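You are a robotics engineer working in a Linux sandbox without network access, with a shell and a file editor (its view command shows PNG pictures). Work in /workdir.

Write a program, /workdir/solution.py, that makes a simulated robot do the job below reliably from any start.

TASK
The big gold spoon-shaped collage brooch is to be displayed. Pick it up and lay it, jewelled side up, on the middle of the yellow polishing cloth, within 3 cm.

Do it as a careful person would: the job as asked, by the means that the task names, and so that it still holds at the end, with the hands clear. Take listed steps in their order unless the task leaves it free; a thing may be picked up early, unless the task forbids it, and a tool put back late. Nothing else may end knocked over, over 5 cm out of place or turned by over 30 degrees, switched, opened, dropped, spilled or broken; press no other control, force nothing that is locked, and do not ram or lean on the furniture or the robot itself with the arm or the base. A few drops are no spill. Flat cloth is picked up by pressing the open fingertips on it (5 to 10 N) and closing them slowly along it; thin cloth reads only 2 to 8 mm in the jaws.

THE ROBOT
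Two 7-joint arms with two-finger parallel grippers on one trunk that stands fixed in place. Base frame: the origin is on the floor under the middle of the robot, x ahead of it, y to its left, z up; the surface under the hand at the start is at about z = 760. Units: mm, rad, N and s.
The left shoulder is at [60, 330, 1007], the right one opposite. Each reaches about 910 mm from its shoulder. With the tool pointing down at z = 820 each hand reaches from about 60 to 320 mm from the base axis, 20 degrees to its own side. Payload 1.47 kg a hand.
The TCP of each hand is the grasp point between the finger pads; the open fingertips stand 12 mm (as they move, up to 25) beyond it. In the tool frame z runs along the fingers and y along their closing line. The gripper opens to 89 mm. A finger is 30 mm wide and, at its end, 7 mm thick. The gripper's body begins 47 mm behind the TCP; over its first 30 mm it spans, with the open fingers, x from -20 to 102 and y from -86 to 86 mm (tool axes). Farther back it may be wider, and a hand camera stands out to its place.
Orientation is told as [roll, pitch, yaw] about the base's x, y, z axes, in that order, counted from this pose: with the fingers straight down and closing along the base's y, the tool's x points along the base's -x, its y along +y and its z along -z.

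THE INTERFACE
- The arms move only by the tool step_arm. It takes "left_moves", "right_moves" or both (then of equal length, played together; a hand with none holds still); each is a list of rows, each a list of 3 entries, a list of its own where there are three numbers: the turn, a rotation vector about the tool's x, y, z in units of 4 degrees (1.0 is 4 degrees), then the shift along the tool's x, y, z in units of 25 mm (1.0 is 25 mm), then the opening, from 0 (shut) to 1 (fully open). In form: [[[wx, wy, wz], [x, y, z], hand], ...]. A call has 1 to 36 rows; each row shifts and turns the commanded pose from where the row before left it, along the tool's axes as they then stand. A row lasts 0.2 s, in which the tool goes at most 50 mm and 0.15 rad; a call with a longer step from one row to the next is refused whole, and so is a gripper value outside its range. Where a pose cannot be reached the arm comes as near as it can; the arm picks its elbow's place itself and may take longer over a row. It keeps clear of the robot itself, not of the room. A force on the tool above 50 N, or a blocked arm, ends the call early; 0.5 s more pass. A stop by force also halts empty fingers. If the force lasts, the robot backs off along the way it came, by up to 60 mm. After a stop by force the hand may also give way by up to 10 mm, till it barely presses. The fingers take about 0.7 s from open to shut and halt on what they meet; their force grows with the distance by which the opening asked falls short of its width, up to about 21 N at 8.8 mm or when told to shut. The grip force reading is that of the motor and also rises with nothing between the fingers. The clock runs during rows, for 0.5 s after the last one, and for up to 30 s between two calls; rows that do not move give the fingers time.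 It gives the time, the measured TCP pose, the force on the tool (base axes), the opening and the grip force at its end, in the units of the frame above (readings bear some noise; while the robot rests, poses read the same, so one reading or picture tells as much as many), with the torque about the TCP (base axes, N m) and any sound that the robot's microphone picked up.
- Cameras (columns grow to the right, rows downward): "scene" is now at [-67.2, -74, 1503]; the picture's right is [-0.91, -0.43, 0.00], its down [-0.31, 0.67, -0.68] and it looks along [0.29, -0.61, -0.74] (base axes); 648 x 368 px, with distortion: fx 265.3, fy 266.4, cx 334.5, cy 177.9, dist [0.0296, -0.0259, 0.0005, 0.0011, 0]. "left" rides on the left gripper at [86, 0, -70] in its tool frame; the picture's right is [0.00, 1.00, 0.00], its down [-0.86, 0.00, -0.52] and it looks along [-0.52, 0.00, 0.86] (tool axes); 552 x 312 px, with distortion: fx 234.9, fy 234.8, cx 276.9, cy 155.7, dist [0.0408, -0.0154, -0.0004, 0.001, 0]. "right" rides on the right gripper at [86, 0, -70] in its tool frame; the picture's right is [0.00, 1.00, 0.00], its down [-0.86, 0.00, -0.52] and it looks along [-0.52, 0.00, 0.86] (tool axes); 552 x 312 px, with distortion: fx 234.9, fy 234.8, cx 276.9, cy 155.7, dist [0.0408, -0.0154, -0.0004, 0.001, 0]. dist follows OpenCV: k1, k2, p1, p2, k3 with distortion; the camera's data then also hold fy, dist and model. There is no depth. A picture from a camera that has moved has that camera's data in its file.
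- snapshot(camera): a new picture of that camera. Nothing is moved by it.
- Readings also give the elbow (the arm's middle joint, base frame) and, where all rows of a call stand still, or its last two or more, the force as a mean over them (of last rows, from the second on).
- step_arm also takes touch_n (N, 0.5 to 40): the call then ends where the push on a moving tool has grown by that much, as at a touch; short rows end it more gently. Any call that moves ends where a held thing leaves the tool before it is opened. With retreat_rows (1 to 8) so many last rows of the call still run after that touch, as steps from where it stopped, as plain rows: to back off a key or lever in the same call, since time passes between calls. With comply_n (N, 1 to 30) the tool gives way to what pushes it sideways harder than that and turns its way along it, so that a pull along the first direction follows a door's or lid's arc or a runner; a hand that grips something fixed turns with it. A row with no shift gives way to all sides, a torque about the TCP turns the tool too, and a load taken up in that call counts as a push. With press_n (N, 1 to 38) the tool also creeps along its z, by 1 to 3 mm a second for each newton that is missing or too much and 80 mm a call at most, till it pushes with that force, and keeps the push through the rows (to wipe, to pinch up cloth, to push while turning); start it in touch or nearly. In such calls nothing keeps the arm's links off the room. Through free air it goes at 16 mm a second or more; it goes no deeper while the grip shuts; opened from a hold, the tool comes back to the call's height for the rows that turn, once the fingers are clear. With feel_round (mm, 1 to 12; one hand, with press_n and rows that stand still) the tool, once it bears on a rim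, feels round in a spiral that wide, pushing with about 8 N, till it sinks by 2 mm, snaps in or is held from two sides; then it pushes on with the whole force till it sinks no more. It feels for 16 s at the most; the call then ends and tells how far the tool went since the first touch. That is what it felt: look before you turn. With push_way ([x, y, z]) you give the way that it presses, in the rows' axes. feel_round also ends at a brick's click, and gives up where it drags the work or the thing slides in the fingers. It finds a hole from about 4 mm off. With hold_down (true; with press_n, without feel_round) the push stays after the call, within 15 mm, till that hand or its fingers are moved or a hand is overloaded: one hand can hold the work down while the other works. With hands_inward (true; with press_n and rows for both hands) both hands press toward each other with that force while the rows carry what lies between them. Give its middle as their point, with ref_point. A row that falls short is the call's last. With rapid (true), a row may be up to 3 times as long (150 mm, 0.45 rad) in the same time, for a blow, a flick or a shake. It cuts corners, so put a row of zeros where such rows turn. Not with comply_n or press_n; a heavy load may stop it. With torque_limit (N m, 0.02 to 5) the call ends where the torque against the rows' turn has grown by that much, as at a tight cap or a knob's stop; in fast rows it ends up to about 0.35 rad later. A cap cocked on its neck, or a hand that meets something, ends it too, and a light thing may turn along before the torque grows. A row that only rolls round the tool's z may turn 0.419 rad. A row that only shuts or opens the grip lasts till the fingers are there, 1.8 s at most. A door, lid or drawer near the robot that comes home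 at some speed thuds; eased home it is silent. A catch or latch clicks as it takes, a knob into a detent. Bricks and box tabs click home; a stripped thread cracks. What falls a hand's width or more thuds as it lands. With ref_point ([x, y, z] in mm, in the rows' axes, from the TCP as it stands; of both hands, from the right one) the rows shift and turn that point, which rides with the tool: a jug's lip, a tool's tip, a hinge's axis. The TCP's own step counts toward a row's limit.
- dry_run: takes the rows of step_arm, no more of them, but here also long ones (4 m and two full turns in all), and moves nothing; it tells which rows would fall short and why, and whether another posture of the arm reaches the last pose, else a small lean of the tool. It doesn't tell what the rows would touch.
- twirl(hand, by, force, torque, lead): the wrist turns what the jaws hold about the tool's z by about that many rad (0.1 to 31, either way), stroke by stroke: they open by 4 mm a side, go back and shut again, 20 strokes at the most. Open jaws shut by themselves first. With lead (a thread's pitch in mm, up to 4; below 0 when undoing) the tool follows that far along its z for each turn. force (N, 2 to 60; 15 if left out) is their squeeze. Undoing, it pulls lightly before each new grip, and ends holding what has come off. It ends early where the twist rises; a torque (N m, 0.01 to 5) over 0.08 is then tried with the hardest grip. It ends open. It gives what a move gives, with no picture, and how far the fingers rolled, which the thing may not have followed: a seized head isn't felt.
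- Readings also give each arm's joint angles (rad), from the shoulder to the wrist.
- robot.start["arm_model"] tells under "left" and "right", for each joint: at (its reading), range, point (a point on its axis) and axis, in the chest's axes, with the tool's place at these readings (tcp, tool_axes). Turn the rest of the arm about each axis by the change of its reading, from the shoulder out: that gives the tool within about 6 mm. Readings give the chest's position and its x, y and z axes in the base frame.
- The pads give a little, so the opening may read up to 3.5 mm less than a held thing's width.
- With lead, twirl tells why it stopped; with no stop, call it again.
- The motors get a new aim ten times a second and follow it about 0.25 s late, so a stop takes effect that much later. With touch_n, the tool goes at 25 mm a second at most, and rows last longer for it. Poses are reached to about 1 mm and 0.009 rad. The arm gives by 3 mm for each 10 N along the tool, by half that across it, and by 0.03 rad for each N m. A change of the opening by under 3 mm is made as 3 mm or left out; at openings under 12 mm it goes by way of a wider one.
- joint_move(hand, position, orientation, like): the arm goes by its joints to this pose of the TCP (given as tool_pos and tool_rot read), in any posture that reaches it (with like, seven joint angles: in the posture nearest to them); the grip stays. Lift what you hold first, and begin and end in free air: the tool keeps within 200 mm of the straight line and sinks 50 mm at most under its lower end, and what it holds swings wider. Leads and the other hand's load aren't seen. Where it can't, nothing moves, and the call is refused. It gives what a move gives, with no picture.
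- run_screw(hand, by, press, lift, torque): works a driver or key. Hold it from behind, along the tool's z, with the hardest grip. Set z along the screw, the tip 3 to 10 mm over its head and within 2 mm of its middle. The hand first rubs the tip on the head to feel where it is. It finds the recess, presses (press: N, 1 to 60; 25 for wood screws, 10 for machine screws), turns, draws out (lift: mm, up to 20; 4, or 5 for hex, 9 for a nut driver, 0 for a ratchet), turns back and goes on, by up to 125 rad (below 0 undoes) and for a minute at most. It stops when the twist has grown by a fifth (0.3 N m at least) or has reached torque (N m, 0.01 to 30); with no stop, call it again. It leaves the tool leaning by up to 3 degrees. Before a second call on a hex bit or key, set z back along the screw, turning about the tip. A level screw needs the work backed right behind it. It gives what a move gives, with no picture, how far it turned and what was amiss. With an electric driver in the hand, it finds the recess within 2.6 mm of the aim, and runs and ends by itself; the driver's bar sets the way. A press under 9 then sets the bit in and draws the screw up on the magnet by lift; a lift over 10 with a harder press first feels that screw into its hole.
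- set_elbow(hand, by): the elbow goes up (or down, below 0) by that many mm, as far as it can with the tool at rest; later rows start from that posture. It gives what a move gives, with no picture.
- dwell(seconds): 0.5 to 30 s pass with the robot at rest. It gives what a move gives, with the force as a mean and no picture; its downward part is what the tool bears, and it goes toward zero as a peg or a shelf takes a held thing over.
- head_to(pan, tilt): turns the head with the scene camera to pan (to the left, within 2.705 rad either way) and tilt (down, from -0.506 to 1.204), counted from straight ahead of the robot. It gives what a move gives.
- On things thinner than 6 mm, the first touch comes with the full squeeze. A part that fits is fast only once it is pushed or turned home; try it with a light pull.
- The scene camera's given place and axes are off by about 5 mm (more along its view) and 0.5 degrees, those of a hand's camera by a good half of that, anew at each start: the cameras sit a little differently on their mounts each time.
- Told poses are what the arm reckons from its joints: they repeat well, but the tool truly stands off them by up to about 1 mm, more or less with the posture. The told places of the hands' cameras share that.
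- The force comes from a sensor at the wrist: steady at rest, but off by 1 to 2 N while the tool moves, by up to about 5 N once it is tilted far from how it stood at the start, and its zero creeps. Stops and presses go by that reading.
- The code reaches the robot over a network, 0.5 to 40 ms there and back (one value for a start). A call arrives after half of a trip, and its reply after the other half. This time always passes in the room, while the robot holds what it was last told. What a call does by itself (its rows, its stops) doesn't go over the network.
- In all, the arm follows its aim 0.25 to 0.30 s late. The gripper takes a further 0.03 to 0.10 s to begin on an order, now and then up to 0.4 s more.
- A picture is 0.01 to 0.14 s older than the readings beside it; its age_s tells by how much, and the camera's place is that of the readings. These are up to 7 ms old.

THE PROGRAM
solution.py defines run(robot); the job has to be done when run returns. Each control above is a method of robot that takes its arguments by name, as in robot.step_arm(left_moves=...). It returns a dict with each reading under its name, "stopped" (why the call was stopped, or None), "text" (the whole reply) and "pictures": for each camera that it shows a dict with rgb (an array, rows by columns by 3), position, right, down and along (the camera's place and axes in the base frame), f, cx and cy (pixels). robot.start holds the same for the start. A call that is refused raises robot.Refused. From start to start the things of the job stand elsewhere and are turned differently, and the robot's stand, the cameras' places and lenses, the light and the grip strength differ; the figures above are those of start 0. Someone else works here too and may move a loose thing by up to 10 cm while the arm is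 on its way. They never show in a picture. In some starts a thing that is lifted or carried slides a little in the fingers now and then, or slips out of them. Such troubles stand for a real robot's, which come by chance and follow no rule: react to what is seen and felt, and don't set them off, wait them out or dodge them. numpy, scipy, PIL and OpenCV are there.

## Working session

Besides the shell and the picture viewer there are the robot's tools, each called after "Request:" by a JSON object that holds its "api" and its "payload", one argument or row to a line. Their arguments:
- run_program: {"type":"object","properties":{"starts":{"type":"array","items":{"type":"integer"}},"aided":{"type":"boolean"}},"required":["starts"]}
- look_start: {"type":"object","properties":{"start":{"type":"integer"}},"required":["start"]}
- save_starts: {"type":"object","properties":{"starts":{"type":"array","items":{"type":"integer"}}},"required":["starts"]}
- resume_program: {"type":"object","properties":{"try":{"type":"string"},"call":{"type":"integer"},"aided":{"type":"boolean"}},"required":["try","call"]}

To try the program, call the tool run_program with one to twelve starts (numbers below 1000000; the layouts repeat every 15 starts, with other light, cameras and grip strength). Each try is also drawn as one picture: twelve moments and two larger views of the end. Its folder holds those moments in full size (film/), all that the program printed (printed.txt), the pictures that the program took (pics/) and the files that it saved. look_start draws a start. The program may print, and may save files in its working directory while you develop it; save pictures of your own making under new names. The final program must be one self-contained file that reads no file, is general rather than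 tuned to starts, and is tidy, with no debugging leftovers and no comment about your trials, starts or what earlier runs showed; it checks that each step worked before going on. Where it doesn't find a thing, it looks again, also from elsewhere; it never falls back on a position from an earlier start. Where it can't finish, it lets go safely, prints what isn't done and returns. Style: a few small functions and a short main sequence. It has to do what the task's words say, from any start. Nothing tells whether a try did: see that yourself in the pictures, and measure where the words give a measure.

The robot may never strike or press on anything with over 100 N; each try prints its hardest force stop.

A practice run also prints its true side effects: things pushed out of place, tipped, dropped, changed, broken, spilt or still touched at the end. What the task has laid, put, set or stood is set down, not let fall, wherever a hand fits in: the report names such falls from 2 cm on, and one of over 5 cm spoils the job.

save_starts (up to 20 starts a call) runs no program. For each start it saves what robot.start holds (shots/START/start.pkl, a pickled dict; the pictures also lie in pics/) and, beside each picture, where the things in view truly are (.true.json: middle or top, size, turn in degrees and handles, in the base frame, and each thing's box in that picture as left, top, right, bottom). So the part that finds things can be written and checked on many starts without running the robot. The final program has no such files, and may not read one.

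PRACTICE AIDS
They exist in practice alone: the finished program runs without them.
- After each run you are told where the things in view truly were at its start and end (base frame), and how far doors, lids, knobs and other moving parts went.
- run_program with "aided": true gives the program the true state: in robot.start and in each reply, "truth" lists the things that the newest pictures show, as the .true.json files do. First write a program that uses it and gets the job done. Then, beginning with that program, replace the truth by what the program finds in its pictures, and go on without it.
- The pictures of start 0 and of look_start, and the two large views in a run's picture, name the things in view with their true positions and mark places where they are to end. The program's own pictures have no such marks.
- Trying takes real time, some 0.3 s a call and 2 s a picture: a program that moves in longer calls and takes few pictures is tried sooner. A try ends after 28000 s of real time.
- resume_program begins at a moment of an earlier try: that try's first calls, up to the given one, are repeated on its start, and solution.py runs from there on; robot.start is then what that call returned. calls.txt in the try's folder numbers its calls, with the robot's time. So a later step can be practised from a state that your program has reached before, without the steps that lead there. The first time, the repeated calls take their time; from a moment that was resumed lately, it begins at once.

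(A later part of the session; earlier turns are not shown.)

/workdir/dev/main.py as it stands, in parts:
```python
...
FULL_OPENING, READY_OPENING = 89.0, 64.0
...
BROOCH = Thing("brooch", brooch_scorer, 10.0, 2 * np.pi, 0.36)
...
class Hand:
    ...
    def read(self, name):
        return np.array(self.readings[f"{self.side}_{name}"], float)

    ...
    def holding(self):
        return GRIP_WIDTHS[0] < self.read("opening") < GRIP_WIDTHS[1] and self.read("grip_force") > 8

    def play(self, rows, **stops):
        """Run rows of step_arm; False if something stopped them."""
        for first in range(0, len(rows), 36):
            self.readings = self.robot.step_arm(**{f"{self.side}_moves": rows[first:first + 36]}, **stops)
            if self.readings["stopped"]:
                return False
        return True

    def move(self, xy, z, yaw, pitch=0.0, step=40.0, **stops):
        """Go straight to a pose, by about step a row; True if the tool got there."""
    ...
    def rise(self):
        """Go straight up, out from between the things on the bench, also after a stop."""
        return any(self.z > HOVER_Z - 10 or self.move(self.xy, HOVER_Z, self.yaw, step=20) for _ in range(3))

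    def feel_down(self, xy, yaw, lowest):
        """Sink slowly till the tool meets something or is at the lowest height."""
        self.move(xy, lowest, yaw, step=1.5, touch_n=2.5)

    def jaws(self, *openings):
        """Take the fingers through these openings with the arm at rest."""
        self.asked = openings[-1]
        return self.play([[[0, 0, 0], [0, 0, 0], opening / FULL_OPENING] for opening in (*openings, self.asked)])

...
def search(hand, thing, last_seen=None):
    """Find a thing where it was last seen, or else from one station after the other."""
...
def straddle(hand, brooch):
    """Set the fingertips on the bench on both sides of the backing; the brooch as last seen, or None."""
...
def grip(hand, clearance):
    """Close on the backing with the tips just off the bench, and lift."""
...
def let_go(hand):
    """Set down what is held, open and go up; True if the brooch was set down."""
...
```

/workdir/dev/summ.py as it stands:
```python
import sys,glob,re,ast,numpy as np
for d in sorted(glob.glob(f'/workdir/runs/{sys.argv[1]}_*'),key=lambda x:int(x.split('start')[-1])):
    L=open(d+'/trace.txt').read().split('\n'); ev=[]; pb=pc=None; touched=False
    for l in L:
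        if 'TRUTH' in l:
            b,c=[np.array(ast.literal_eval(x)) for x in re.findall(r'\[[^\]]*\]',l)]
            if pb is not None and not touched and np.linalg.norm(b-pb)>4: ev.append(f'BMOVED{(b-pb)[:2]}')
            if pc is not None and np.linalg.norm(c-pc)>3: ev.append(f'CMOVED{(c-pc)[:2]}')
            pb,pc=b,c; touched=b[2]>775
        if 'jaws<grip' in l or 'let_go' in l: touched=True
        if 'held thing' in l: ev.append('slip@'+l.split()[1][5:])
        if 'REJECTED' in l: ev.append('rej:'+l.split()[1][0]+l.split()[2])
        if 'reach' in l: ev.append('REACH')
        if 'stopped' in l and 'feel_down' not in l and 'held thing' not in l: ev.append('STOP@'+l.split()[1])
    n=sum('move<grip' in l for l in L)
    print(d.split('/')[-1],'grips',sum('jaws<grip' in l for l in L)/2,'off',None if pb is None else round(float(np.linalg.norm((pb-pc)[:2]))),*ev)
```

Request:
{"api": "run_program", "payload": {
  "starts": [2,28,30,31,32,33,34,35,36,37,38,39],
  "aided": true
}}

```text
start 2: the program ran to its end; ended at 57 s after 32 calls; force stops 0; side effects: none; picture: runs/010_start2/film.png
truly, at the start (base frame, mm): spoon brooch middle [729.0, -432.0, 770.0], turned -90.0 degrees; polishing cloth middle [400.0, -301.0, 761.0], its own corners [[322.0, -237.0, 761.0], [336.0, -375.0, 761.0], [474.0, -360.0, 761.0], [459.0, -222.0, 761.0]], 94% lying open; wood blank middle [550.0, 100.0, 763.0], turned -87.0 degrees; sponge middle [650.0, 120.0, 776.0]; wood blank middle [550.0, 210.0, 763.0], turned -94.0 degrees; brooch base middle [550.0, -555.0, 761.0], turned -90.0 degrees; cement box flap middle [720.0, -54.0, 771.0], turned to -0.0 degrees (shut 0.0, open 150.0); brooch base middle [553.0, -635.0, 761.0], turned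 -77.0 degrees; crystal cluster middle [674.0, -190.0, 765.0], turned -90.0 degrees; cement box middle [767.0, -78.0, 783.0], turned -27.0 degrees; cabochon middle [651.0, -562.0, 768.0], turned -162.0 degrees; glue brush middle [735.0, 180.0, 765.0], turned -82.0 degrees; brooch base middle [556.0, -715.0, 761.0], turned -64.0 degrees; glue jar lid middle [820.0, -137.0, 838.0], turned -52.0 degrees; metal leaf middle [648.0, -615.0, 767.0], turned 66.0 degrees; paper sheet middle [680.0, -252.0, 760.0], its own corners [[541.0, -75.0, 760.0], [541.0, -430.0, 760.0], [820.0, -430.0, 760.0], [820.0, -75.0, 760.0]], 100% lying open
truly, at the end (base frame, mm): spoon brooch middle [399.0, -304.0, 770.0], turned -62.0 degrees; polishing cloth middle [401.0, -300.0, 761.0], its own corners [[323.0, -236.0, 761.0], [336.0, -375.0, 761.0], [474.0, -360.0, 761.0], [459.0, -222.0, 761.0]], 95% lying open; brooch base middle [550.0, -555.0, 761.0], turned -90.0 degrees; paper sheet middle [680.0, -252.0, 760.0], its own corners [[541.0, -75.0, 760.0], [541.0, -430.0, 760.0], [820.0, -430.0, 760.0], [820.0, -75.0, 760.0]], 100% lying open; wood blank middle [550.0, 210.0, 763.0], turned -94.0 degrees; crystal cluster middle [674.0, -190.0, 765.0], turned -90.0 degrees; wood blank middle [550.0, 100.0, 763.0], turned -87.0 degrees; epoxy resin bottle cap middle [781.0, -348.0, 871.0], turned -88.0 degrees; epoxy resin bottle middle [781.0, -348.0, 818.0], turned -88.0 degrees; sponge middle [650.0, 120.0, 776.0]; bead glue tube cap middle [786.0, -277.0, 770.0], turned -96.0 degrees
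truly, parts that move: cement box flap turns from 0 (shut) to 150 (open) degrees: -0 at the start, -0 to -0 on the way, -0 at the end
The brooch lies jewelled side up, 3 mm from the middle of the cloth.

start 28: the program ran to its end; ended at 54 s after 32 calls; force stops 0; side effects: none; picture: runs/010_start28/film.png
truly, at the start (base frame, mm): spoon brooch middle [699.0, -487.0, 770.0], turned -90.0 degrees; polishing cloth middle [350.0, -351.0, 761.0], its own corners [[272.0, -287.0, 761.0], [286.0, -425.0, 761.0], [424.0, -410.0, 761.0], [409.0, -272.0, 761.0]], 94% lying open; brooch base middle [500.0, -605.0, 761.0], turned -90.0 degrees; wood blank middle [500.0, 50.0, 763.0], turned -87.0 degrees; cabochon middle [601.0, -612.0, 768.0], turned -162.0 degrees; epoxy resin bottle cap middle [731.0, -398.0, 871.0], turned -88.0 degrees; brooch base middle [503.0, -685.0, 761.0], turned -77.0 degrees; metal leaf middle [598.0, -665.0, 767.0], turned 66.0 degrees; paper sheet middle [630.0, -302.0, 760.0], its own corners [[491.0, -125.0, 760.0], [491.0, -480.0, 760.0], [770.0, -480.0, 760.0], [770.0, -125.0, 760.0]], 100% lying open; metal leaf middle [652.0, -620.0, 767.0], turned 143.0 degrees; epoxy resin bottle middle [731.0, -398.0, 818.0], turned -88.0 degrees; sponge middle [600.0, 70.0, 776.0]; wood blank middle [500.0, 160.0, 763.0], turned -94.0 degrees; rhinestone middle [600.0, -715.0, 769.0], turned 174.0 degrees; crystal cluster middle [624.0, -240.0, 765.0], turned -90.0 degrees; ring middle [704.0, -614.0, 767.0], turned 148.0 degrees
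truly, at the end (base frame, mm): spoon brooch middle [352.0, -354.0, 770.0], turned -63.0 degrees; polishing cloth middle [350.0, -351.0, 761.0], its own corners [[272.0, -287.0, 761.0], [286.0, -425.0, 761.0], [424.0, -410.0, 761.0], [409.0, -272.0, 761.0]], 94% lying open; brooch base middle [500.0, -605.0, 761.0], turned -90.0 degrees; paper sheet middle [630.0, -302.0, 760.0], its own corners [[491.0, -125.0, 760.0], [491.0, -480.0, 760.0], [770.0, -480.0, 760.0], [770.0, -125.0, 760.0]], 100% lying open; wood blank middle [500.0, 160.0, 763.0], turned -94.0 degrees; crystal cluster middle [624.0, -240.0, 765.0], turned -90.0 degrees; epoxy resin bottle cap middle [731.0, -398.0, 871.0], turned -88.0 degrees; wood blank middle [500.0, 50.0, 763.0], turned -87.0 degrees; epoxy resin bottle middle [731.0, -398.0, 818.0], turned -88.0 degrees; sponge middle [600.0, 70.0, 776.0]; craft glue tube cap middle [724.0, -273.0, 782.0], turned -87.0 degrees; bead glue tube cap middle [736.0, -327.0, 770.0], turned -96.0 degrees; pliers middle [698.0, 368.0, 768.0], turned -85.0 degrees; cement box flap middle [670.0, -104.0, 771.0], turned to -0.0 degrees (shut 0.0, open 150.0); glue brush middle [685.0, 130.0, 765.0], turned -82.0 degrees
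truly, parts that move: cement box flap turns from 0 (shut) to 150 (open) degrees: -0 at the start, -0 to -0 on the way, -0 at the end
The brooch lies jewelled side up, 1 mm from the middle of the cloth.

start 30: the program ran to its end; ended at 57 s after 32 calls; force stops 0; side effects: none; picture: runs/010_start30/film.png
truly, at the start (base frame, mm): spoon brooch middle [676.0, -492.0, 770.0], turned -90.0 degrees; polishing cloth middle [350.0, -351.0, 761.0], its own corners [[272.0, -287.0, 761.0], [286.0, -425.0, 761.0], [424.0, -410.0, 761.0], [409.0, -272.0, 761.0]], 94% lying open; wood blank middle [500.0, 50.0, 763.0], turned -87.0 degrees; brooch base middle [500.0, -605.0, 761.0], turned -90.0 degrees; sponge middle [600.0, 70.0, 776.0]; wood blank middle [500.0, 160.0, 763.0], turned -94.0 degrees; brooch base middle [503.0, -685.0, 761.0], turned -77.0 degrees; cabochon middle [601.0, -612.0, 768.0], turned -162.0 degrees; cement box flap middle [670.0, -104.0, 771.0], turned to -0.0 degrees (shut 0.0, open 150.0); epoxy resin bottle cap middle [731.0, -398.0, 871.0], turned -88.0 degrees; paper sheet middle [630.0, -302.0, 760.0], its own corners [[491.0, -125.0, 760.0], [491.0, -480.0, 760.0], [770.0, -480.0, 760.0], [770.0, -125.0, 760.0]], 100% lying open; crystal cluster middle [624.0, -240.0, 765.0], turned -90.0 degrees; cement box middle [717.0, -128.0, 783.0], turned -27.0 degrees; metal leaf middle [652.0, -620.0, 767.0], turned 143.0 degrees
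truly, at the end (base frame, mm): spoon brooch middle [350.0, -356.0, 770.0], turned -63.0 degrees; polishing cloth middle [350.0, -351.0, 761.0], its own corners [[272.0, -287.0, 761.0], [286.0, -425.0, 761.0], [424.0, -410.0, 761.0], [409.0, -272.0, 761.0]], 94% lying open; brooch base middle [500.0, -605.0, 761.0], turned -90.0 degrees; paper sheet middle [630.0, -303.0, 760.0], its own corners [[490.0, -125.0, 760.0], [491.0, -481.0, 760.0], [770.0, -480.0, 760.0], [770.0, -125.0, 760.0]], 100% lying open; wood blank middle [500.0, 160.0, 763.0], turned -94.0 degrees; crystal cluster middle [624.0, -240.0, 765.0], turned -90.0 degrees; epoxy resin bottle cap middle [732.0, -398.0, 871.0], turned -88.0 degrees; wood blank middle [500.0, 50.0, 763.0], turned -87.0 degrees; epoxy resin bottle middle [732.0, -398.0, 818.0], turned -88.0 degrees; sponge middle [600.0, 70.0, 776.0]; craft glue tube cap middle [724.0, -273.0, 782.0], turned -86.0 degrees; bead glue tube cap middle [736.0, -327.0, 770.0], turned -95.0 degrees; metal leaf middle [652.0, -620.0, 767.0], turned 143.0 degrees; pliers middle [698.0, 368.0, 768.0], turned -85.0 degrees; glue brush middle [685.0, 130.0, 765.0], turned -82.0 degrees
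truly, parts that move: cement box flap turns from 0 (shut) to 150 (open) degrees: -0 at the start, -0 to -0 on the way, -0 at the end
The brooch lies jewelled side up, 2 mm from the middle of the cloth.

start 31: the program ran to its end; ended at 75 s after 45 calls; force stops 0; side effects: none; picture: runs/010_start31/film.png
truly, at the start (base frame, mm): spoon brooch middle [619.0, -455.0, 770.0], turned -90.0 degrees; polishing cloth middle [350.0, -301.0, 761.0], its own corners [[272.0, -237.0, 761.0], [286.0, -375.0, 761.0], [424.0, -360.0, 761.0], [409.0, -222.0, 761.0]], 94% lying open; brooch base middle [500.0, -555.0, 761.0], turned -90.0 degrees; wood blank middle [500.0, 100.0, 763.0], turned -87.0 degrees; brooch base middle [503.0, -635.0, 761.0], turned -77.0 degrees; sponge middle [600.0, 120.0, 776.0]; cabochon middle [601.0, -562.0, 768.0], turned -162.0 degrees; cement box flap middle [670.0, -54.0, 771.0], turned to -0.0 degrees (shut 0.0, open 150.0); wood blank middle [500.0, 210.0, 763.0], turned -94.0 degrees; crystal cluster middle [624.0, -190.0, 765.0], turned -90.0 degrees; brooch base middle [506.0, -715.0, 761.0], turned -64.0 degrees; metal leaf middle [652.0, -570.0, 767.0], turned 143.0 degrees; cement box middle [717.0, -78.0, 783.0], turned -27.0 degrees; paper sheet middle [630.0, -252.0, 760.0], its own corners [[491.0, -74.0, 760.0], [491.0, -430.0, 760.0], [770.0, -430.0, 760.0], [770.0, -74.0, 760.0]], 100% lying open; glue jar lid middle [770.0, -137.0, 838.0], turned -52.0 degrees; epoxy resin bottle cap middle [731.0, -348.0, 871.0], turned -88.0 degrees
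truly, at the end (base frame, mm): spoon brooch middle [348.0, -306.0, 770.0], turned -63.0 degrees; polishing cloth middle [350.0, -301.0, 761.0], its own corners [[272.0, -237.0, 761.0], [286.0, -375.0, 761.0], [424.0, -360.0, 761.0], [409.0, -222.0, 761.0]], 95% lying open; wood blank middle [500.0, 210.0, 763.0], turned -94.0 degrees; brooch base middle [500.0, -555.0, 761.0], turned -90.0 degrees; paper sheet middle [630.0, -252.0, 760.0], its own corners [[491.0, -74.0, 760.0], [491.0, -430.0, 760.0], [770.0, -430.0, 760.0], [770.0, -74.0, 760.0]], 100% lying open; crystal cluster middle [624.0, -189.0, 765.0], turned -90.0 degrees; wood blank middle [500.0, 100.0, 763.0], turned -87.0 degrees; sponge middle [600.0, 120.0, 776.0]; epoxy resin bottle cap middle [732.0, -348.0, 871.0], turned -88.0 degrees; brooch base middle [503.0, -635.0, 761.0], turned -77.0 degrees; epoxy resin bottle middle [732.0, -348.0, 818.0], turned -88.0 degrees; craft glue tube cap middle [724.0, -223.0, 782.0], turned -86.0 degrees; bead glue tube cap middle [736.0, -276.0, 770.0], turned -96.0 degrees; glue brush middle [685.0, 180.0, 765.0], turned -82.0 degrees
truly, parts that move: cement box flap turns from 0 (shut) to 150 (open) degrees: -0 at the start, -0 to -0 on the way, -0 at the end
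The brooch lies jewelled side up, 5 mm from the middle of the cloth.

start 32: the program ran to its end; ended at 53 s after 32 calls; force stops 0; side effects: none; picture: runs/010_start32/film.png
truly, at the start (base frame, mm): spoon brooch middle [729.0, -432.0, 770.0], turned -90.0 degrees; polishing cloth middle [400.0, -301.0, 761.0], its own corners [[322.0, -237.0, 761.0], [336.0, -375.0, 761.0], [474.0, -360.0, 761.0], [459.0, -222.0, 761.0]], 94% lying open; wood blank middle [550.0, 100.0, 763.0], turned -87.0 degrees; brooch base middle [550.0, -555.0, 761.0], turned -90.0 degrees; crystal cluster middle [674.0, -190.0, 765.0], turned -90.0 degrees; brooch base middle [553.0, -635.0, 761.0], turned -77.0 degrees; cement box flap middle [720.0, -54.0, 771.0], turned to -0.0 degrees (shut 0.0, open 150.0); sponge middle [650.0, 120.0, 776.0]; cabochon middle [651.0, -562.0, 768.0], turned -162.0 degrees; paper sheet middle [680.0, -252.0, 760.0], its own corners [[541.0, -75.0, 760.0], [541.0, -430.0, 760.0], [820.0, -430.0, 760.0], [820.0, -75.0, 760.0]], 100% lying open; metal leaf middle [648.0, -615.0, 767.0], turned 66.0 degrees; wood blank middle [550.0, 210.0, 763.0], turned -94.0 degrees; cement box middle [767.0, -78.0, 783.0], turned -27.0 degrees; epoxy resin bottle cap middle [781.0, -348.0, 871.0], turned -88.0 degrees; brooch base middle [556.0, -715.0, 761.0], turned -64.0 degrees; glue jar lid middle [820.0, -137.0, 838.0], turned -52.0 degrees
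truly, at the end (base frame, mm): spoon brooch middle [397.0, -300.0, 770.0], turned -62.0 degrees; polishing cloth middle [400.0, -301.0, 761.0], its own corners [[322.0, -237.0, 761.0], [336.0, -375.0, 761.0], [474.0, -360.0, 761.0], [459.0, -222.0, 761.0]], 94% lying open; paper sheet middle [680.0, -253.0, 760.0], its own corners [[540.0, -75.0, 760.0], [541.0, -431.0, 760.0], [820.0, -430.0, 760.0], [820.0, -75.0, 760.0]], 100% lying open; brooch base middle [550.0, -555.0, 761.0], turned -90.0 degrees; wood blank middle [550.0, 210.0, 763.0], turned -94.0 degrees; crystal cluster middle [674.0, -190.0, 765.0], turned -90.0 degrees; wood blank middle [550.0, 100.0, 763.0], turned -87.0 degrees; epoxy resin bottle cap middle [782.0, -348.0, 871.0], turned -88.0 degrees; cabochon middle [651.0, -562.0, 768.0], turned -162.0 degrees; brooch base middle [553.0, -635.0, 761.0], turned -77.0 degrees; epoxy resin bottle middle [782.0, -348.0, 818.0], turned -88.0 degrees; sponge middle [650.0, 120.0, 776.0]; craft glue tube cap middle [774.0, -223.0, 782.0], turned -86.0 degrees; bead glue tube cap middle [786.0, -277.0, 770.0], turned -95.0 degrees; metal leaf middle [702.0, -570.0, 767.0], turned 143.0 degrees; cement box flap middle [720.0, -55.0, 771.0], turned to -0.0 degrees (shut 0.0, open 150.0)
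truly, parts that move: cement box flap turns from 0 (shut) to 150 (open) degrees: -0 at the start, -0 to -0 on the way, -0 at the end
The brooch lies jewelled side up, 5 mm from the middle of the cloth.

start 33: the program ran to its end; ended at 46 s after 30 calls; force stops 0; side effects: none; picture: runs/010_start33/film.png
truly, at the start (base frame, mm): spoon brooch middle [511.0, -484.0, 770.0], turned -90.0 degrees; polishing cloth middle [350.0, -351.0, 761.0], its own corners [[272.0, -287.0, 761.0], [286.0, -425.0, 761.0], [424.0, -410.0, 761.0], [409.0, -272.0, 761.0]], 94% lying open; brooch base middle [500.0, -605.0, 761.0], turned -90.0 degrees; wood blank middle [500.0, 50.0, 763.0], turned -87.0 degrees; cabochon middle [601.0, -612.0, 768.0], turned -162.0 degrees; sponge middle [600.0, 70.0, 776.0]; epoxy resin bottle cap middle [731.0, -398.0, 871.0], turned -88.0 degrees; brooch base middle [503.0, -685.0, 761.0], turned -77.0 degrees; wood blank middle [500.0, 160.0, 763.0], turned -94.0 degrees; paper sheet middle [630.0, -302.0, 760.0], its own corners [[491.0, -125.0, 760.0], [491.0, -480.0, 760.0], [770.0, -480.0, 760.0], [770.0, -125.0, 760.0]], 100% lying open; metal leaf middle [598.0, -665.0, 767.0], turned 66.0 degrees; metal leaf middle [652.0, -620.0, 767.0], turned 143.0 degrees; epoxy resin bottle middle [731.0, -398.0, 818.0], turned -88.0 degrees; cement box flap middle [670.0, -104.0, 771.0], turned to -0.0 degrees (shut 0.0, open 150.0); crystal cluster middle [624.0, -240.0, 765.0], turned -90.0 degrees; rhinestone middle [600.0, -715.0, 769.0], turned 174.0 degrees
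truly, at the end (base frame, mm): spoon brooch middle [348.0, -356.0, 770.0], turned -63.0 degrees; polishing cloth middle [350.0, -351.0, 761.0], its own corners [[272.0, -287.0, 761.0], [286.0, -425.0, 761.0], [424.0, -410.0, 761.0], [409.0, -272.0, 761.0]], 94% lying open; brooch base middle [500.0, -605.0, 761.0], turned -90.0 degrees; wood blank middle [500.0, 160.0, 763.0], turned -94.0 degrees; paper sheet middle [630.0, -302.0, 760.0], its own corners [[491.0, -125.0, 760.0], [491.0, -480.0, 760.0], [770.0, -480.0, 760.0], [770.0, -125.0, 760.0]], 100% lying open; crystal cluster middle [624.0, -240.0, 765.0], turned -90.0 degrees; wood blank middle [500.0, 50.0, 763.0], turned -87.0 degrees; epoxy resin bottle cap middle [731.0, -398.0, 871.0], turned -88.0 degrees; sponge middle [600.0, 70.0, 776.0]; epoxy resin bottle middle [731.0, -398.0, 818.0], turned -88.0 degrees; craft glue tube cap middle [724.0, -273.0, 782.0], turned -87.0 degrees; bead glue tube cap middle [736.0, -327.0, 770.0], turned -96.0 degrees; pliers middle [698.0, 368.0, 768.0], turned -85.0 degrees; glue brush middle [685.0, 130.0, 765.0], turned -82.0 degrees
truly, parts that move: cement box flap turns from 0 (shut) to 150 (open) degrees: -0 at the start, -0 to -0 on the way, -0 at the end
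The brooch lies jewelled side up, 3 mm from the middle of the cloth.

start 34: the program ran to its end; ended at 48 s after 30 calls; force stops 0; side effects: none; picture: runs/010_start34/film.png
truly, at the start (base frame, mm): spoon brooch middle [509.0, -95.0, 770.0], turned -90.0 degrees; polishing cloth middle [350.0, -301.0, 761.0], its own corners [[272.0, -237.0, 761.0], [286.0, -375.0, 761.0], [424.0, -360.0, 761.0], [409.0, -222.0, 761.0]], 94% lying open; sponge middle [600.0, 120.0, 776.0]; wood blank middle [500.0, 100.0, 763.0], turned -87.0 degrees; cement box flap middle [670.0, -54.0, 771.0], turned to -0.0 degrees (shut 0.0, open 150.0); brooch base middle [500.0, -555.0, 761.0], turned -90.0 degrees; wood blank middle [500.0, 210.0, 763.0], turned -94.0 degrees; cement box middle [717.0, -78.0, 783.0], turned -27.0 degrees; brooch base middle [503.0, -635.0, 761.0], turned -77.0 degrees; glue brush middle [685.0, 180.0, 765.0], turned -82.0 degrees; glue jar lid middle [770.0, -137.0, 838.0], turned -52.0 degrees; cabochon middle [601.0, -562.0, 768.0], turned -162.0 degrees; crystal cluster middle [624.0, -190.0, 765.0], turned -90.0 degrees; metal leaf middle [598.0, -615.0, 767.0], turned 66.0 degrees; white glue jar middle [770.0, -137.0, 801.0], turned -52.0 degrees; brooch base middle [506.0, -715.0, 761.0], turned -64.0 degrees
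truly, at the end (base frame, mm): spoon brooch middle [348.0, -301.0, 770.0], turned -63.0 degrees; polishing cloth middle [350.0, -301.0, 761.0], its own corners [[272.0, -237.0, 761.0], [286.0, -375.0, 761.0], [424.0, -360.0, 761.0], [409.0, -222.0, 761.0]], 94% lying open; wood blank middle [500.0, 210.0, 763.0], turned -94.0 degrees; brooch base middle [500.0, -555.0, 761.0], turned -90.0 degrees; paper sheet middle [630.0, -252.0, 760.0], its own corners [[491.0, -74.0, 760.0], [491.0, -430.0, 760.0], [770.0, -430.0, 760.0], [770.0, -74.0, 760.0]], 100% lying open; crystal cluster middle [624.0, -190.0, 765.0], turned -90.0 degrees; wood blank middle [500.0, 100.0, 763.0], turned -87.0 degrees; sponge middle [600.0, 120.0, 776.0]; epoxy resin bottle cap middle [731.0, -348.0, 871.0], turned -88.0 degrees; epoxy resin bottle middle [731.0, -348.0, 818.0], turned -88.0 degrees; craft glue tube cap middle [724.0, -223.0, 782.0], turned -87.0 degrees; bead glue tube cap middle [736.0, -276.0, 770.0], turned -96.0 degrees; glue brush middle [685.0, 180.0, 765.0], turned -82.0 degrees
truly, parts that move: cement box flap turns from 0 (shut) to 150 (open) degrees: -0 at the start, -0 to -0 on the way, -0 at the end
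The brooch lies jewelled side up, 6 mm from the middle of the cloth.

start 35: the program ran to its end; ended at 152 s after 90 calls; force stops 0; side effects: none; picture: runs/010_start35/film.png
truly, at the start (base frame, mm): spoon brooch middle [540.0, -113.0, 770.0], turned -90.0 degrees; polishing cloth middle [350.0, -301.0, 761.0], its own corners [[272.0, -237.0, 761.0], [286.0, -375.0, 761.0], [424.0, -360.0, 761.0], [409.0, -222.0, 761.0]], 94% lying open; wood blank middle [500.0, 100.0, 763.0], turned -87.0 degrees; cement box flap middle [670.0, -54.0, 771.0], turned to -0.0 degrees (shut 0.0, open 150.0); brooch base middle [500.0, -555.0, 761.0], turned -90.0 degrees; crystal cluster middle [624.0, -190.0, 765.0], turned -90.0 degrees; sponge middle [600.0, 120.0, 776.0]; cement box middle [717.0, -78.0, 783.0], turned -27.0 degrees; epoxy resin bottle cap middle [731.0, -348.0, 871.0], turned -88.0 degrees; cabochon middle [601.0, -562.0, 768.0], turned -162.0 degrees; paper sheet middle [630.0, -252.0, 760.0], its own corners [[491.0, -74.0, 760.0], [491.0, -430.0, 760.0], [770.0, -430.0, 760.0], [770.0, -74.0, 760.0]], 100% lying open; wood blank middle [500.0, 210.0, 763.0], turned -94.0 degrees; brooch base middle [503.0, -635.0, 761.0], turned -77.0 degrees; glue jar lid middle [770.0, -137.0, 838.0], turned -52.0 degrees; epoxy resin bottle middle [731.0, -348.0, 818.0], turned -88.0 degrees; metal leaf middle [598.0, -615.0, 767.0], turned 66.0 degrees
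truly, at the end (base frame, mm): spoon brooch middle [351.0, -304.0, 770.0], turned -64.0 degrees; polishing cloth middle [350.0, -301.0, 761.0], its own corners [[272.0, -237.0, 761.0], [286.0, -375.0, 761.0], [424.0, -360.0, 761.0], [409.0, -222.0, 761.0]], 94% lying open; wood blank middle [500.0, 210.0, 763.0], turned -94.0 degrees; brooch base middle [500.0, -555.0, 761.0], turned -90.0 degrees; paper sheet middle [630.0, -252.0, 760.0], its own corners [[491.0, -74.0, 760.0], [491.0, -430.0, 760.0], [770.0, -430.0, 760.0], [770.0, -74.0, 760.0]], 100% lying open; crystal cluster middle [624.0, -190.0, 765.0], turned -90.0 degrees; wood blank middle [500.0, 100.0, 763.0], turned -87.0 degrees; sponge middle [600.0, 120.0, 776.0]; epoxy resin bottle cap middle [731.0, -348.0, 871.0], turned -88.0 degrees; brooch base middle [503.0, -635.0, 761.0], turned -77.0 degrees; epoxy resin bottle middle [731.0, -348.0, 818.0], turned -88.0 degrees; craft glue tube cap middle [724.0, -223.0, 782.0], turned -87.0 degrees; bead glue tube cap middle [736.0, -276.0, 770.0], turned -96.0 degrees; glue brush middle [685.0, 180.0, 765.0], turned -82.0 degrees
truly, parts that move: cement box flap turns from 0 (shut) to 150 (open) degrees: -0 at the start, -0 to -0 on the way, -0 at the end
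The brooch lies jewelled side up, 1 mm from the middle of the cloth.

start 36: the program ran to its end; ended at 73 s after 47 calls; force stops 0; side effects: none; picture: runs/010_start36/film.png
truly, at the start (base frame, mm): spoon brooch middle [468.0, -164.0, 770.0], turned -90.0 degrees; polishing cloth middle [400.0, -301.0, 761.0], its own corners [[322.0, -237.0, 761.0], [336.0, -375.0, 761.0], [474.0, -360.0, 761.0], [459.0, -222.0, 761.0]], 94% lying open; wood blank middle [550.0, 100.0, 763.0], turned -87.0 degrees; sponge middle [650.0, 120.0, 776.0]; brooch base middle [550.0, -555.0, 761.0], turned -90.0 degrees; wood blank middle [550.0, 210.0, 763.0], turned -94.0 degrees; brooch base middle [553.0, -635.0, 761.0], turned -77.0 degrees; cement box flap middle [720.0, -54.0, 771.0], turned to -0.0 degrees (shut 0.0, open 150.0); crystal cluster middle [674.0, -190.0, 765.0], turned -90.0 degrees; brooch base middle [556.0, -715.0, 761.0], turned -64.0 degrees; cabochon middle [651.0, -562.0, 768.0], turned -162.0 degrees; metal leaf middle [648.0, -615.0, 767.0], turned 66.0 degrees; cement box middle [767.0, -78.0, 783.0], turned -27.0 degrees; glue brush middle [735.0, 180.0, 765.0], turned -82.0 degrees; rhinestone middle [650.0, -665.0, 769.0], turned 174.0 degrees; glue jar lid middle [820.0, -137.0, 838.0], turned -52.0 degrees
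truly, at the end (base frame, mm): spoon brooch middle [401.0, -306.0, 770.0], turned -63.0 degrees; polishing cloth middle [400.0, -301.0, 761.0], its own corners [[322.0, -237.0, 761.0], [336.0, -375.0, 761.0], [474.0, -360.0, 761.0], [459.0, -222.0, 761.0]], 94% lying open; brooch base middle [550.0, -555.0, 761.0], turned -90.0 degrees; paper sheet middle [680.0, -252.0, 760.0], its own corners [[541.0, -75.0, 760.0], [541.0, -430.0, 760.0], [820.0, -430.0, 760.0], [820.0, -75.0, 760.0]], 100% lying open; crystal cluster middle [674.0, -190.0, 765.0], turned -90.0 degrees; wood blank middle [550.0, 210.0, 763.0], turned -94.0 degrees; wood blank middle [550.0, 100.0, 763.0], turned -87.0 degrees; epoxy resin bottle cap middle [781.0, -348.0, 871.0], turned -88.0 degrees; epoxy resin bottle middle [781.0, -348.0, 818.0], turned -88.0 degrees; sponge middle [650.0, 120.0, 776.0]; craft glue tube cap middle [774.0, -223.0, 782.0], turned -87.0 degrees; bead glue tube cap middle [786.0, -277.0, 770.0], turned -96.0 degrees; cement box flap middle [719.0, -55.0, 771.0], turned to -0.0 degrees (shut 0.0, open 150.0)
truly, parts that move: cement box flap turns from 0 (shut) to 150 (open) degrees: -0 at the start, -0 to -0 on the way, -0 at the end
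The brooch lies jewelled side up, 3 mm from the middle of the cloth.

start 37: the program ran to its end; ended at 50 s after 30 calls; force stops 0; side effects: none; picture: runs/010_start37/film.png
truly, at the start (base frame, mm): spoon brooch middle [525.0, -415.0, 770.0], turned -90.0 degrees; polishing cloth middle [350.0, -401.0, 761.0], its own corners [[272.0, -337.0, 761.0], [286.0, -475.0, 761.0], [424.0, -460.0, 761.0], [409.0, -322.0, 761.0]], 94% lying open; wood blank middle [500.0, 0.0, 763.0], turned -87.0 degrees; sponge middle [600.0, 20.0, 776.0]; wood blank middle [500.0, 110.0, 763.0], turned -94.0 degrees; brooch base middle [500.0, -655.0, 761.0], turned -90.0 degrees; cement box flap middle [670.0, -154.0, 772.0], turned to -0.0 degrees (shut 0.0, open 150.0); epoxy resin bottle cap middle [731.0, -448.0, 871.0], turned -88.0 degrees; crystal cluster middle [624.0, -290.0, 765.0], turned -90.0 degrees; cement box middle [717.0, -178.0, 784.0], turned -27.0 degrees; cabochon middle [601.0, -662.0, 768.0], turned -162.0 degrees; paper sheet middle [630.0, -352.0, 760.0], its own corners [[491.0, -174.0, 760.0], [491.0, -530.0, 760.0], [770.0, -530.0, 760.0], [770.0, -174.0, 760.0]], 100% lying open; glue brush middle [685.0, 80.0, 765.0], turned -82.0 degrees; brooch base middle [503.0, -735.0, 761.0], turned -77.0 degrees; glue jar lid middle [770.0, -237.0, 838.0], turned -52.0 degrees; epoxy resin bottle middle [731.0, -448.0, 818.0], turned -88.0 degrees
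truly, at the end (base frame, mm): spoon brooch middle [350.0, -403.0, 770.0], turned -63.0 degrees; polishing cloth middle [350.0, -401.0, 761.0], its own corners [[272.0, -337.0, 761.0], [286.0, -475.0, 761.0], [424.0, -460.0, 761.0], [409.0, -322.0, 761.0]], 94% lying open; brooch base middle [500.0, -655.0, 761.0], turned -90.0 degrees; paper sheet middle [630.0, -352.0, 760.0], its own corners [[491.0, -174.0, 760.0], [491.0, -530.0, 760.0], [770.0, -530.0, 760.0], [770.0, -174.0, 760.0]], 100% lying open; crystal cluster middle [624.0, -289.0, 765.0], turned -90.0 degrees; wood blank middle [500.0, 110.0, 763.0], turned -94.0 degrees; epoxy resin bottle cap middle [731.0, -448.0, 871.0], turned -88.0 degrees; epoxy resin bottle middle [731.0, -448.0, 818.0], turned -88.0 degrees; craft glue tube cap middle [724.0, -323.0, 782.0], turned -87.0 degrees; wood blank middle [500.0, 0.0, 763.0], turned -87.0 degrees; bead glue tube cap middle [736.0, -376.0, 770.0], turned -96.0 degrees; pliers middle [697.0, 318.0, 768.0], turned -85.0 degrees; sponge middle [600.0, 20.0, 776.0]; cement box flap middle [670.0, -154.0, 771.0], turned to -0.0 degrees (shut 0.0, open 150.0)
truly, parts that move: cement box flap turns from 0 (shut) to 150 (open) degrees: -0 at the start, -0 to -0 on the way, -0 at the end
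The brooch lies jewelled side up, 3 mm from the middle of the cloth.

start 38: the program ran to its end; ended at 53 s after 32 calls; force stops 0; side effects: none; picture: runs/010_start38/film.png
truly, at the start (base frame, mm): spoon brooch middle [624.0, -480.0, 770.0], turned -90.0 degrees; polishing cloth middle [350.0, -351.0, 761.0], its own corners [[272.0, -287.0, 761.0], [286.0, -425.0, 761.0], [424.0, -410.0, 761.0], [409.0, -272.0, 761.0]], 94% lying open; brooch base middle [500.0, -605.0, 761.0], turned -90.0 degrees; wood blank middle [500.0, 50.0, 763.0], turned -87.0 degrees; brooch base middle [503.0, -685.0, 761.0], turned -77.0 degrees; cabochon middle [601.0, -612.0, 768.0], turned -162.0 degrees; sponge middle [600.0, 70.0, 776.0]; wood blank middle [500.0, 160.0, 763.0], turned -94.0 degrees; metal leaf middle [598.0, -665.0, 767.0], turned 66.0 degrees; epoxy resin bottle cap middle [731.0, -398.0, 871.0], turned -88.0 degrees; metal leaf middle [652.0, -620.0, 767.0], turned 143.0 degrees; brooch base middle [506.0, -765.0, 761.0], turned -64.0 degrees; rhinestone middle [600.0, -715.0, 769.0], turned 174.0 degrees; cabochon middle [653.0, -667.0, 768.0], turned -89.0 degrees; paper sheet middle [630.0, -302.0, 760.0], its own corners [[491.0, -124.0, 760.0], [491.0, -480.0, 760.0], [770.0, -480.0, 760.0], [770.0, -124.0, 760.0]], 100% lying open; cement box flap middle [670.0, -104.0, 771.0], turned to -0.0 degrees (shut 0.0, open 150.0)
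truly, at the end (base frame, mm): spoon brooch middle [346.0, -360.0, 770.0], turned -63.0 degrees; polishing cloth middle [350.0, -351.0, 761.0], its own corners [[272.0, -287.0, 761.0], [286.0, -425.0, 761.0], [424.0, -410.0, 761.0], [409.0, -272.0, 761.0]], 94% lying open; brooch base middle [500.0, -605.0, 761.0], turned -90.0 degrees; wood blank middle [500.0, 160.0, 763.0], turned -94.0 degrees; paper sheet middle [630.0, -302.0, 760.0], its own corners [[490.0, -125.0, 760.0], [491.0, -480.0, 760.0], [770.0, -480.0, 760.0], [770.0, -124.0, 760.0]], 100% lying open; crystal cluster middle [624.0, -240.0, 765.0], turned -90.0 degrees; wood blank middle [500.0, 50.0, 763.0], turned -87.0 degrees; epoxy resin bottle cap middle [732.0, -398.0, 871.0], turned -88.0 degrees; sponge middle [600.0, 70.0, 776.0]; epoxy resin bottle middle [732.0, -398.0, 818.0], turned -88.0 degrees; craft glue tube cap middle [724.0, -273.0, 782.0], turned -86.0 degrees; bead glue tube cap middle [736.0, -327.0, 770.0], turned -96.0 degrees; pliers middle [697.0, 368.0, 768.0], turned -85.0 degrees; glue brush middle [685.0, 130.0, 765.0], turned -82.0 degrees
truly, parts that move: cement box flap turns from 0 (shut) to 150 (open) degrees: -0 at the start, -0 to -0 on the way, -0 at the end
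The brooch lies jewelled side up, 6 mm from the middle of the cloth.

start 39: the program ran to its end; ended at 48 s after 30 calls; force stops 0; side effects: none; picture: runs/010_start39/film.png
truly, at the start (base frame, mm): spoon brooch middle [558.0, -121.0, 770.0], turned -90.0 degrees; polishing cloth middle [350.0, -351.0, 761.0], its own corners [[272.0, -287.0, 761.0], [286.0, -425.0, 761.0], [424.0, -410.0, 761.0], [409.0, -272.0, 761.0]], 94% lying open; wood blank middle [500.0, 50.0, 763.0], turned -87.0 degrees; sponge middle [600.0, 70.0, 776.0]; wood blank middle [500.0, 160.0, 763.0], turned -94.0 degrees; cement box flap middle [670.0, -104.0, 771.0], turned to -0.0 degrees (shut 0.0, open 150.0); brooch base middle [500.0, -605.0, 761.0], turned -90.0 degrees; crystal cluster middle [624.0, -240.0, 765.0], turned -90.0 degrees; cement box middle [717.0, -128.0, 783.0], turned -27.0 degrees; glue brush middle [685.0, 130.0, 765.0], turned -82.0 degrees; glue jar lid middle [770.0, -187.0, 838.0], turned -52.0 degrees; paper sheet middle [630.0, -302.0, 760.0], its own corners [[491.0, -124.0, 760.0], [491.0, -480.0, 760.0], [770.0, -480.0, 760.0], [770.0, -124.0, 760.0]], 100% lying open; white glue jar middle [770.0, -187.0, 801.0], turned -52.0 degrees; brooch base middle [503.0, -685.0, 761.0], turned -77.0 degrees; craft glue tube cap middle [724.0, -273.0, 782.0], turned -87.0 degrees; scalloped plaque middle [807.0, -26.0, 762.0], turned -90.0 degrees
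truly, at the end (base frame, mm): spoon brooch middle [349.0, -350.0, 770.0], turned -63.0 degrees; polishing cloth middle [350.0, -351.0, 761.0], its own corners [[272.0, -287.0, 761.0], [286.0, -425.0, 761.0], [424.0, -410.0, 761.0], [408.0, -272.0, 761.0]], 94% lying open; paper sheet middle [630.0, -302.0, 760.0], its own corners [[491.0, -124.0, 760.0], [491.0, -480.0, 760.0], [770.0, -480.0, 760.0], [770.0, -124.0, 760.0]], 100% lying open; brooch base middle [500.0, -605.0, 761.0], turned -90.0 degrees; wood blank middle [500.0, 160.0, 763.0], turned -94.0 degrees; crystal cluster middle [624.0, -239.0, 765.0], turned -90.0 degrees; epoxy resin bottle cap middle [731.0, -398.0, 871.0], turned -88.0 degrees; wood blank middle [500.0, 50.0, 763.0], turned -87.0 degrees; epoxy resin bottle middle [731.0, -398.0, 818.0], turned -88.0 degrees; sponge middle [600.0, 70.0, 776.0]; craft glue tube cap middle [724.0, -273.0, 782.0], turned -86.0 degrees; bead glue tube cap middle [736.0, -326.0, 770.0], turned -96.0 degrees; pliers middle [697.0, 368.0, 768.0], turned -85.0 degrees; cement box flap middle [670.0, -104.0, 771.0], turned to -0.0 degrees (shut 0.0, open 150.0); glue brush middle [685.0, 130.0, 765.0], turned -82.0 degrees
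truly, parts that move: cement box flap turns from 0 (shut) to 150 (open) degrees: -0 at the start, -0 to -0 on the way, -0 at the end
The brooch lies jewelled side up, 3 mm from the middle of the cloth.
```

```bash
cd /workdir && python3 dev/summ.py 010; cut -c1-170 runs/010_start35/trace.txt | grep -v "jaws<\|look_closely\|FIND"
```

```text
010_start2 grips 1.0 off 4 rej:b0.27
010_start28 grips 1.0 off 4 rej:b0.27
010_start30 grips 1.0 off 5 rej:b0.3
010_start31 grips 2.0 off 5 slip@grip slip@<genexpr>
010_start32 grips 1.0 off 3 rej:b0.13
010_start33 grips 1.0 off 5
010_start34 grips 1.0 off 2
010_start35 grips 5.0 off 3 slip@carry slip@grip slip@carry slip@grip
010_start36 grips 2.0 off 5 slip@carry
010_start37 grips 1.0 off 2
010_start38 grips 1.0 off 10 rej:b0.32
010_start39 grips 1.0 off 1
2.4 move<_run_code [399.7, 260.5, 1080.1] [-0.002, 0.0] Fz -0.5 open 88.9 0.1 j7 -2.869 elb 1293  
3.8 move<search [379.4, -330.3, 1079.8] [0.195, 0.298] Fz -0.1 open 88.9 0.0 j7 2.553 elb 1280  
   TRUTH [540.0, -113.0, 770.0] 0.39 tilt 0 cloth [350.0, -301.0, 761.0]
   TRUTH [540.0, -113.0, 770.0] 0.39 tilt 0 cloth [350.0, -301.0, 761.0]
7.2 move<search [379.5, -329.3, 1080.4] [0.198, 0.299] Fz -0.2 open 88.9 0.0 j7 2.555 elb 1280  
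   TRUTH [540.0, -113.0, 770.0] 0.39 tilt 0 cloth [350.0, -301.0, 761.0]
   TRUTH [540.0, -113.0, 770.0] 0.39 tilt 0 cloth [350.0, -301.0, 761.0]
14.2 move<straddle [556.3, -108.6, 951.5] [-0.002, 0.518] Fz -0.1 open 64.0 0.1 j7 3.065 elb 1277  
19.5 move<straddle [555.9, -108.3, 832.4] [-0.002, 0.518] Fz 0.0 open 64.0 0.0 j7 3.06 elb 1256  
   TRUTH [540.0, -113.0, 770.0] 0.39 tilt 0 cloth [350.0, -301.0, 761.0]
22.4 move<straddle [558.5, -109.1, 792.7] [0.003, 0.519] Fz 0.1 open 64.0 0.1 j7 3.065 elb 1242  
25.2 move<feel_down [558.4, -108.4, 780.3] [0.003, 0.519] Fz 0.5 open 64.0 0.4 j7 3.011 elb 1237 stopped in row 11 (right hand): the force on the tool changed by as much 
26.1 move<grip [558.7, -109.2, 785.2] [-0.006, 0.52] Fz -0.2 open 64.0 0.1 j7 3.009 elb 1240  
30.8 move<grip [558.4, -109.1, 813.0] [-0.002, 0.52] Fz -0.8 open 38.5 28.1 j7 3.004 elb 1249  
32.5 move<carry [466.9, -150.4, 812.5] [-0.001, 0.518] Fz 0.1 open 9.9 2.8 j7 3.023 elb 1287 stopped in row 6 (right hand): the held thing left the tool; the commanded  
34.5 move<<genexpr> [466.9, -150.7, 948.9] [0.0, 0.518] Fz 0.1 open 0.0 22.7 j7 3.044 elb 1303  
   TRUTH [477.0, -136.0, 770.0] 0.46 tilt 0 cloth [350.0, -301.0, 761.0]
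39.8 move<straddle [493.5, -132.3, 950.8] [-0.002, 0.559] Fz 0.2 open 64.0 0.1 j7 3.0 elb 1298  
45.1 move<straddle [493.0, -132.5, 835.0] [0.001, 0.567] Fz -0.1 open 64.0 0.1 j7 2.995 elb 1283  
   TRUTH [477.0, -136.0, 770.0] 0.46 tilt 0 cloth [350.0, -301.0, 761.0]
48.4 move<straddle [493.3, -133.2, 792.5] [-0.005, 0.559] Fz -0.3 open 64.0 0.0 j7 2.986 elb 1272  
51.2 move<feel_down [493.6, -132.7, 780.5] [0.005, 0.557] Fz 0.5 open 64.0 0.1 j7 2.985 elb 1267 stopped in row 11 (right hand): the force on the tool changed by as much 
51.9 move<grip [493.4, -132.7, 784.5] [-0.007, 0.557] Fz -0.2 open 64.0 0.0 j7 2.986 elb 1269  
57.1 move<grip [493.3, -132.8, 812.2] [0.002, 0.557] Fz -0.3 open 0.0 17.1 j7 2.99 elb 1277 stopped in row 5 (right hand): the held thing left the tool; the commanded  
59.1 move<<genexpr> [493.8, -133.6, 950.4] [0.0, 0.558] Fz 0.0 open 0.0 22.9 j7 3.005 elb 1298  
   TRUTH [477.0, -136.0, 770.0] 0.44 tilt 0 cloth [350.0, -301.0, 761.0]
64.8 move<straddle [492.1, -132.2, 950.6] [-0.002, 0.565] Fz 0.1 open 64.0 0.1 j7 3.009 elb 1298  
70.1 move<straddle [492.5, -132.5, 835.2] [0.002, 0.566] Fz 0.1 open 64.0 0.1 j7 2.99 elb 1283  
   TRUTH [477.0, -136.0, 770.0] 0.44 tilt 0 cloth [350.0, -301.0, 761.0]
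73.3 move<straddle [494.7, -133.7, 793.2] [-0.003, 0.53] Fz 0.0 open 64.0 0.0 j7 3.023 elb 1272  
76.0 move<feel_down [495.6, -132.8, 780.2] [0.002, 0.532] Fz 0.6 open 64.0 0.1 j7 3.011 elb 1267 stopped in row 11 (right hand): the force on the tool changed by as much 
76.7 move<grip [495.2, -133.1, 784.5] [0.002, 0.532] Fz -0.1 open 64.0 0.0 j7 3.011 elb 1268  
82.4 move<grip [494.6, -133.4, 812.5] [-0.002, 0.532] Fz -0.8 open 38.1 27.0 j7 3.009 elb 1277  
84.0 move<carry [405.0, -176.9, 812.9] [-0.002, 0.532] Fz -0.1 open 6.4 3.2 j7 3.033 elb 1301 stopped in row 6 (right hand): the held thing left the tool; the commanded  
86.0 move<<genexpr> [404.9, -177.2, 950.8] [0.0, 0.532] Fz -0.3 open 0.0 19.3 j7 3.04 elb 1303  
   TRUTH [424.0, -153.0, 770.0] 0.53 tilt 0 cloth [350.0, -301.0, 761.0]
   TRUTH [424.0, -153.0, 770.0] 0.53 tilt 0 cloth [350.0, -301.0, 761.0]
93.5 move<straddle [441.7, -148.2, 950.6] [-0.005, 0.611] Fz 0.3 open 64.0 0.1 j7 2.976 elb 1304  
98.8 move<straddle [440.2, -148.7, 835.2] [-0.005, 0.611] Fz -0.1 open 64.0 0.0 j7 2.971 elb 1297  
   TRUTH [424.0, -153.0, 770.0] 0.53 tilt 0 cloth [350.0, -301.0, 761.0]
102.2 move<straddle [440.9, -148.1, 792.8] [0.003, 0.619] Fz -0.2 open 64.0 0.1 j7 2.969 elb 1288  
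104.9 move<feel_down [441.2, -148.2, 779.5] [0.003, 0.619] Fz 0.1 open 64.0 0.2 j7 2.965 elb 1284 stopped in row 11 (right hand): the force on the tool changed by as much
105.7 move<grip [440.9, -148.1, 784.0] [0.001, 0.619] Fz -0.2 open 64.0 0.1 j7 2.967 elb 1286  
111.0 move<grip [440.8, -148.0, 812.1] [-0.005, 0.612] Fz 0.0 open 0.0 8.8 j7 2.974 elb 1293 stopped in row 5 (right hand): the held thing left the tool; the commanded  
112.9 move<<genexpr> [440.8, -148.3, 950.1] [0.0, 0.613] Fz -0.2 open 0.0 22.6 j7 2.976 elb 1304  
   TRUTH [426.0, -155.0, 770.0] 0.44 tilt 0 cloth [350.0, -301.0, 761.0]
118.6 move<straddle [443.4, -153.9, 949.8] [0.001, 0.538] Fz 0.2 open 64.0 0.1 j7 3.035 elb 1304  
123.8 move<straddle [442.9, -153.8, 834.5] [0.001, 0.53] Fz 0.0 open 64.0 0.0 j7 3.044 elb 1297  
   TRUTH [426.0, -155.0, 770.0] 0.44 tilt 0 cloth [350.0, -301.0, 761.0]
127.0 move<straddle [441.2, -149.9, 792.9] [0.0, 0.564] Fz -0.1 open 64.0 0.1 j7 3.023 elb 1288  
129.7 move<feel_down [440.6, -152.2, 779.5] [0.0, 0.564] Fz 0.2 open 64.0 0.1 j7 3.019 elb 1285 stopped in row 11 (right hand): the force on the tool changed by as much a
130.5 move<grip [440.4, -152.1, 783.5] [-0.002, 0.564] Fz -0.3 open 64.0 0.0 j7 3.019 elb 1286  
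136.0 move<grip [441.0, -151.6, 811.6] [-0.002, 0.564] Fz -1.1 open 38.5 27.0 j7 3.018 elb 1293  
137.7 move<carry [351.4, -196.8, 811.3] [-0.002, 0.564] Fz -0.8 open 38.5 27.6 j7 3.0 elb 1305  
139.5 move<carry [363.3, -295.1, 812.8] [0.0, 0.967] Fz -0.8 open 38.5 26.5 j7 2.353 elb 1303  
   TRUTH [351.0, -304.0, 798.0] 0.84 tilt 0 cloth [350.0, -301.0, 761.0]
144.5 move<feel_down [363.5, -294.7, 785.1] [0.0, 0.967] Fz -0.3 open 38.5 27.8 j7 2.346 elb 1304 stopped in row 22 (right hand): the force on the tool changed by as much
149.4 move<<genexpr> [363.2, -294.3, 949.9] [0.0, 0.967] Fz -0.2 open 62.0 0.0 j7 2.377 elb 1282  
   TRUTH [351.0, -304.0, 770.0] 0.84 tilt 0 cloth [350.0, -301.0, 761.0]
   TRUTH [351.0, -304.0, 770.0] 0.84 tilt 0 cloth [350.0, -301.0, 761.0]
```

```bash
cd /workdir && cat > dev/exp_margin.py <<'EOF'

def display_brooch(hand):
    brooch = None
    for clearance in (0, 0, 2, 4, 6, 8, 0):
        brooch = search(hand, BROOCH, brooch)
        s = straddle(hand, brooch)
        if not s:
            print('no straddle'); let_go(hand); continue
        ok = grip(hand, clearance)
        out = [f'c={clearance} ok={ok} open={hand.read("opening")} F={hand.read("grip_force")} M={hand.read("moment")}']
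        if ok:
            xy, z, yaw = hand.xy, hand.z, hand.yaw
            o = 0.0
            for k in range(3):
                rows = [[[0,0,0],[1.6*sx,0,0],0.0] for sx in (1,-1,1,-1)] + [[[0,0,0],[0,1.2*sx,0],0.0] for sx in (1,-1,1,-1)] + [[[0,0,0],[0,0,-0.6*sx],0.0] for sx in (1,-1,1,-1)]
                hand.play(rows)
                out.append(f'{hand.read("opening")}/{hand.read("grip_force")}')
                if not hand.holding(): break
            if hand.holding(): hand.move(xy, z, yaw)
            out.append(f'M={hand.read("moment")}')
        print(*out)
        hand.feel_down(hand.xy, hand.yaw, 781 + clearance) if hand.holding() else None
        if hand.z < 800: hand.jaws(42, 46, 50, 56, 62, 62)
        hand.rise(); hand.jaws(FULL_OPENING)
EOF
cat dev/main.py dev/exp_margin.py dev/wrap.py > solution.py
```

```text
(no output)
```

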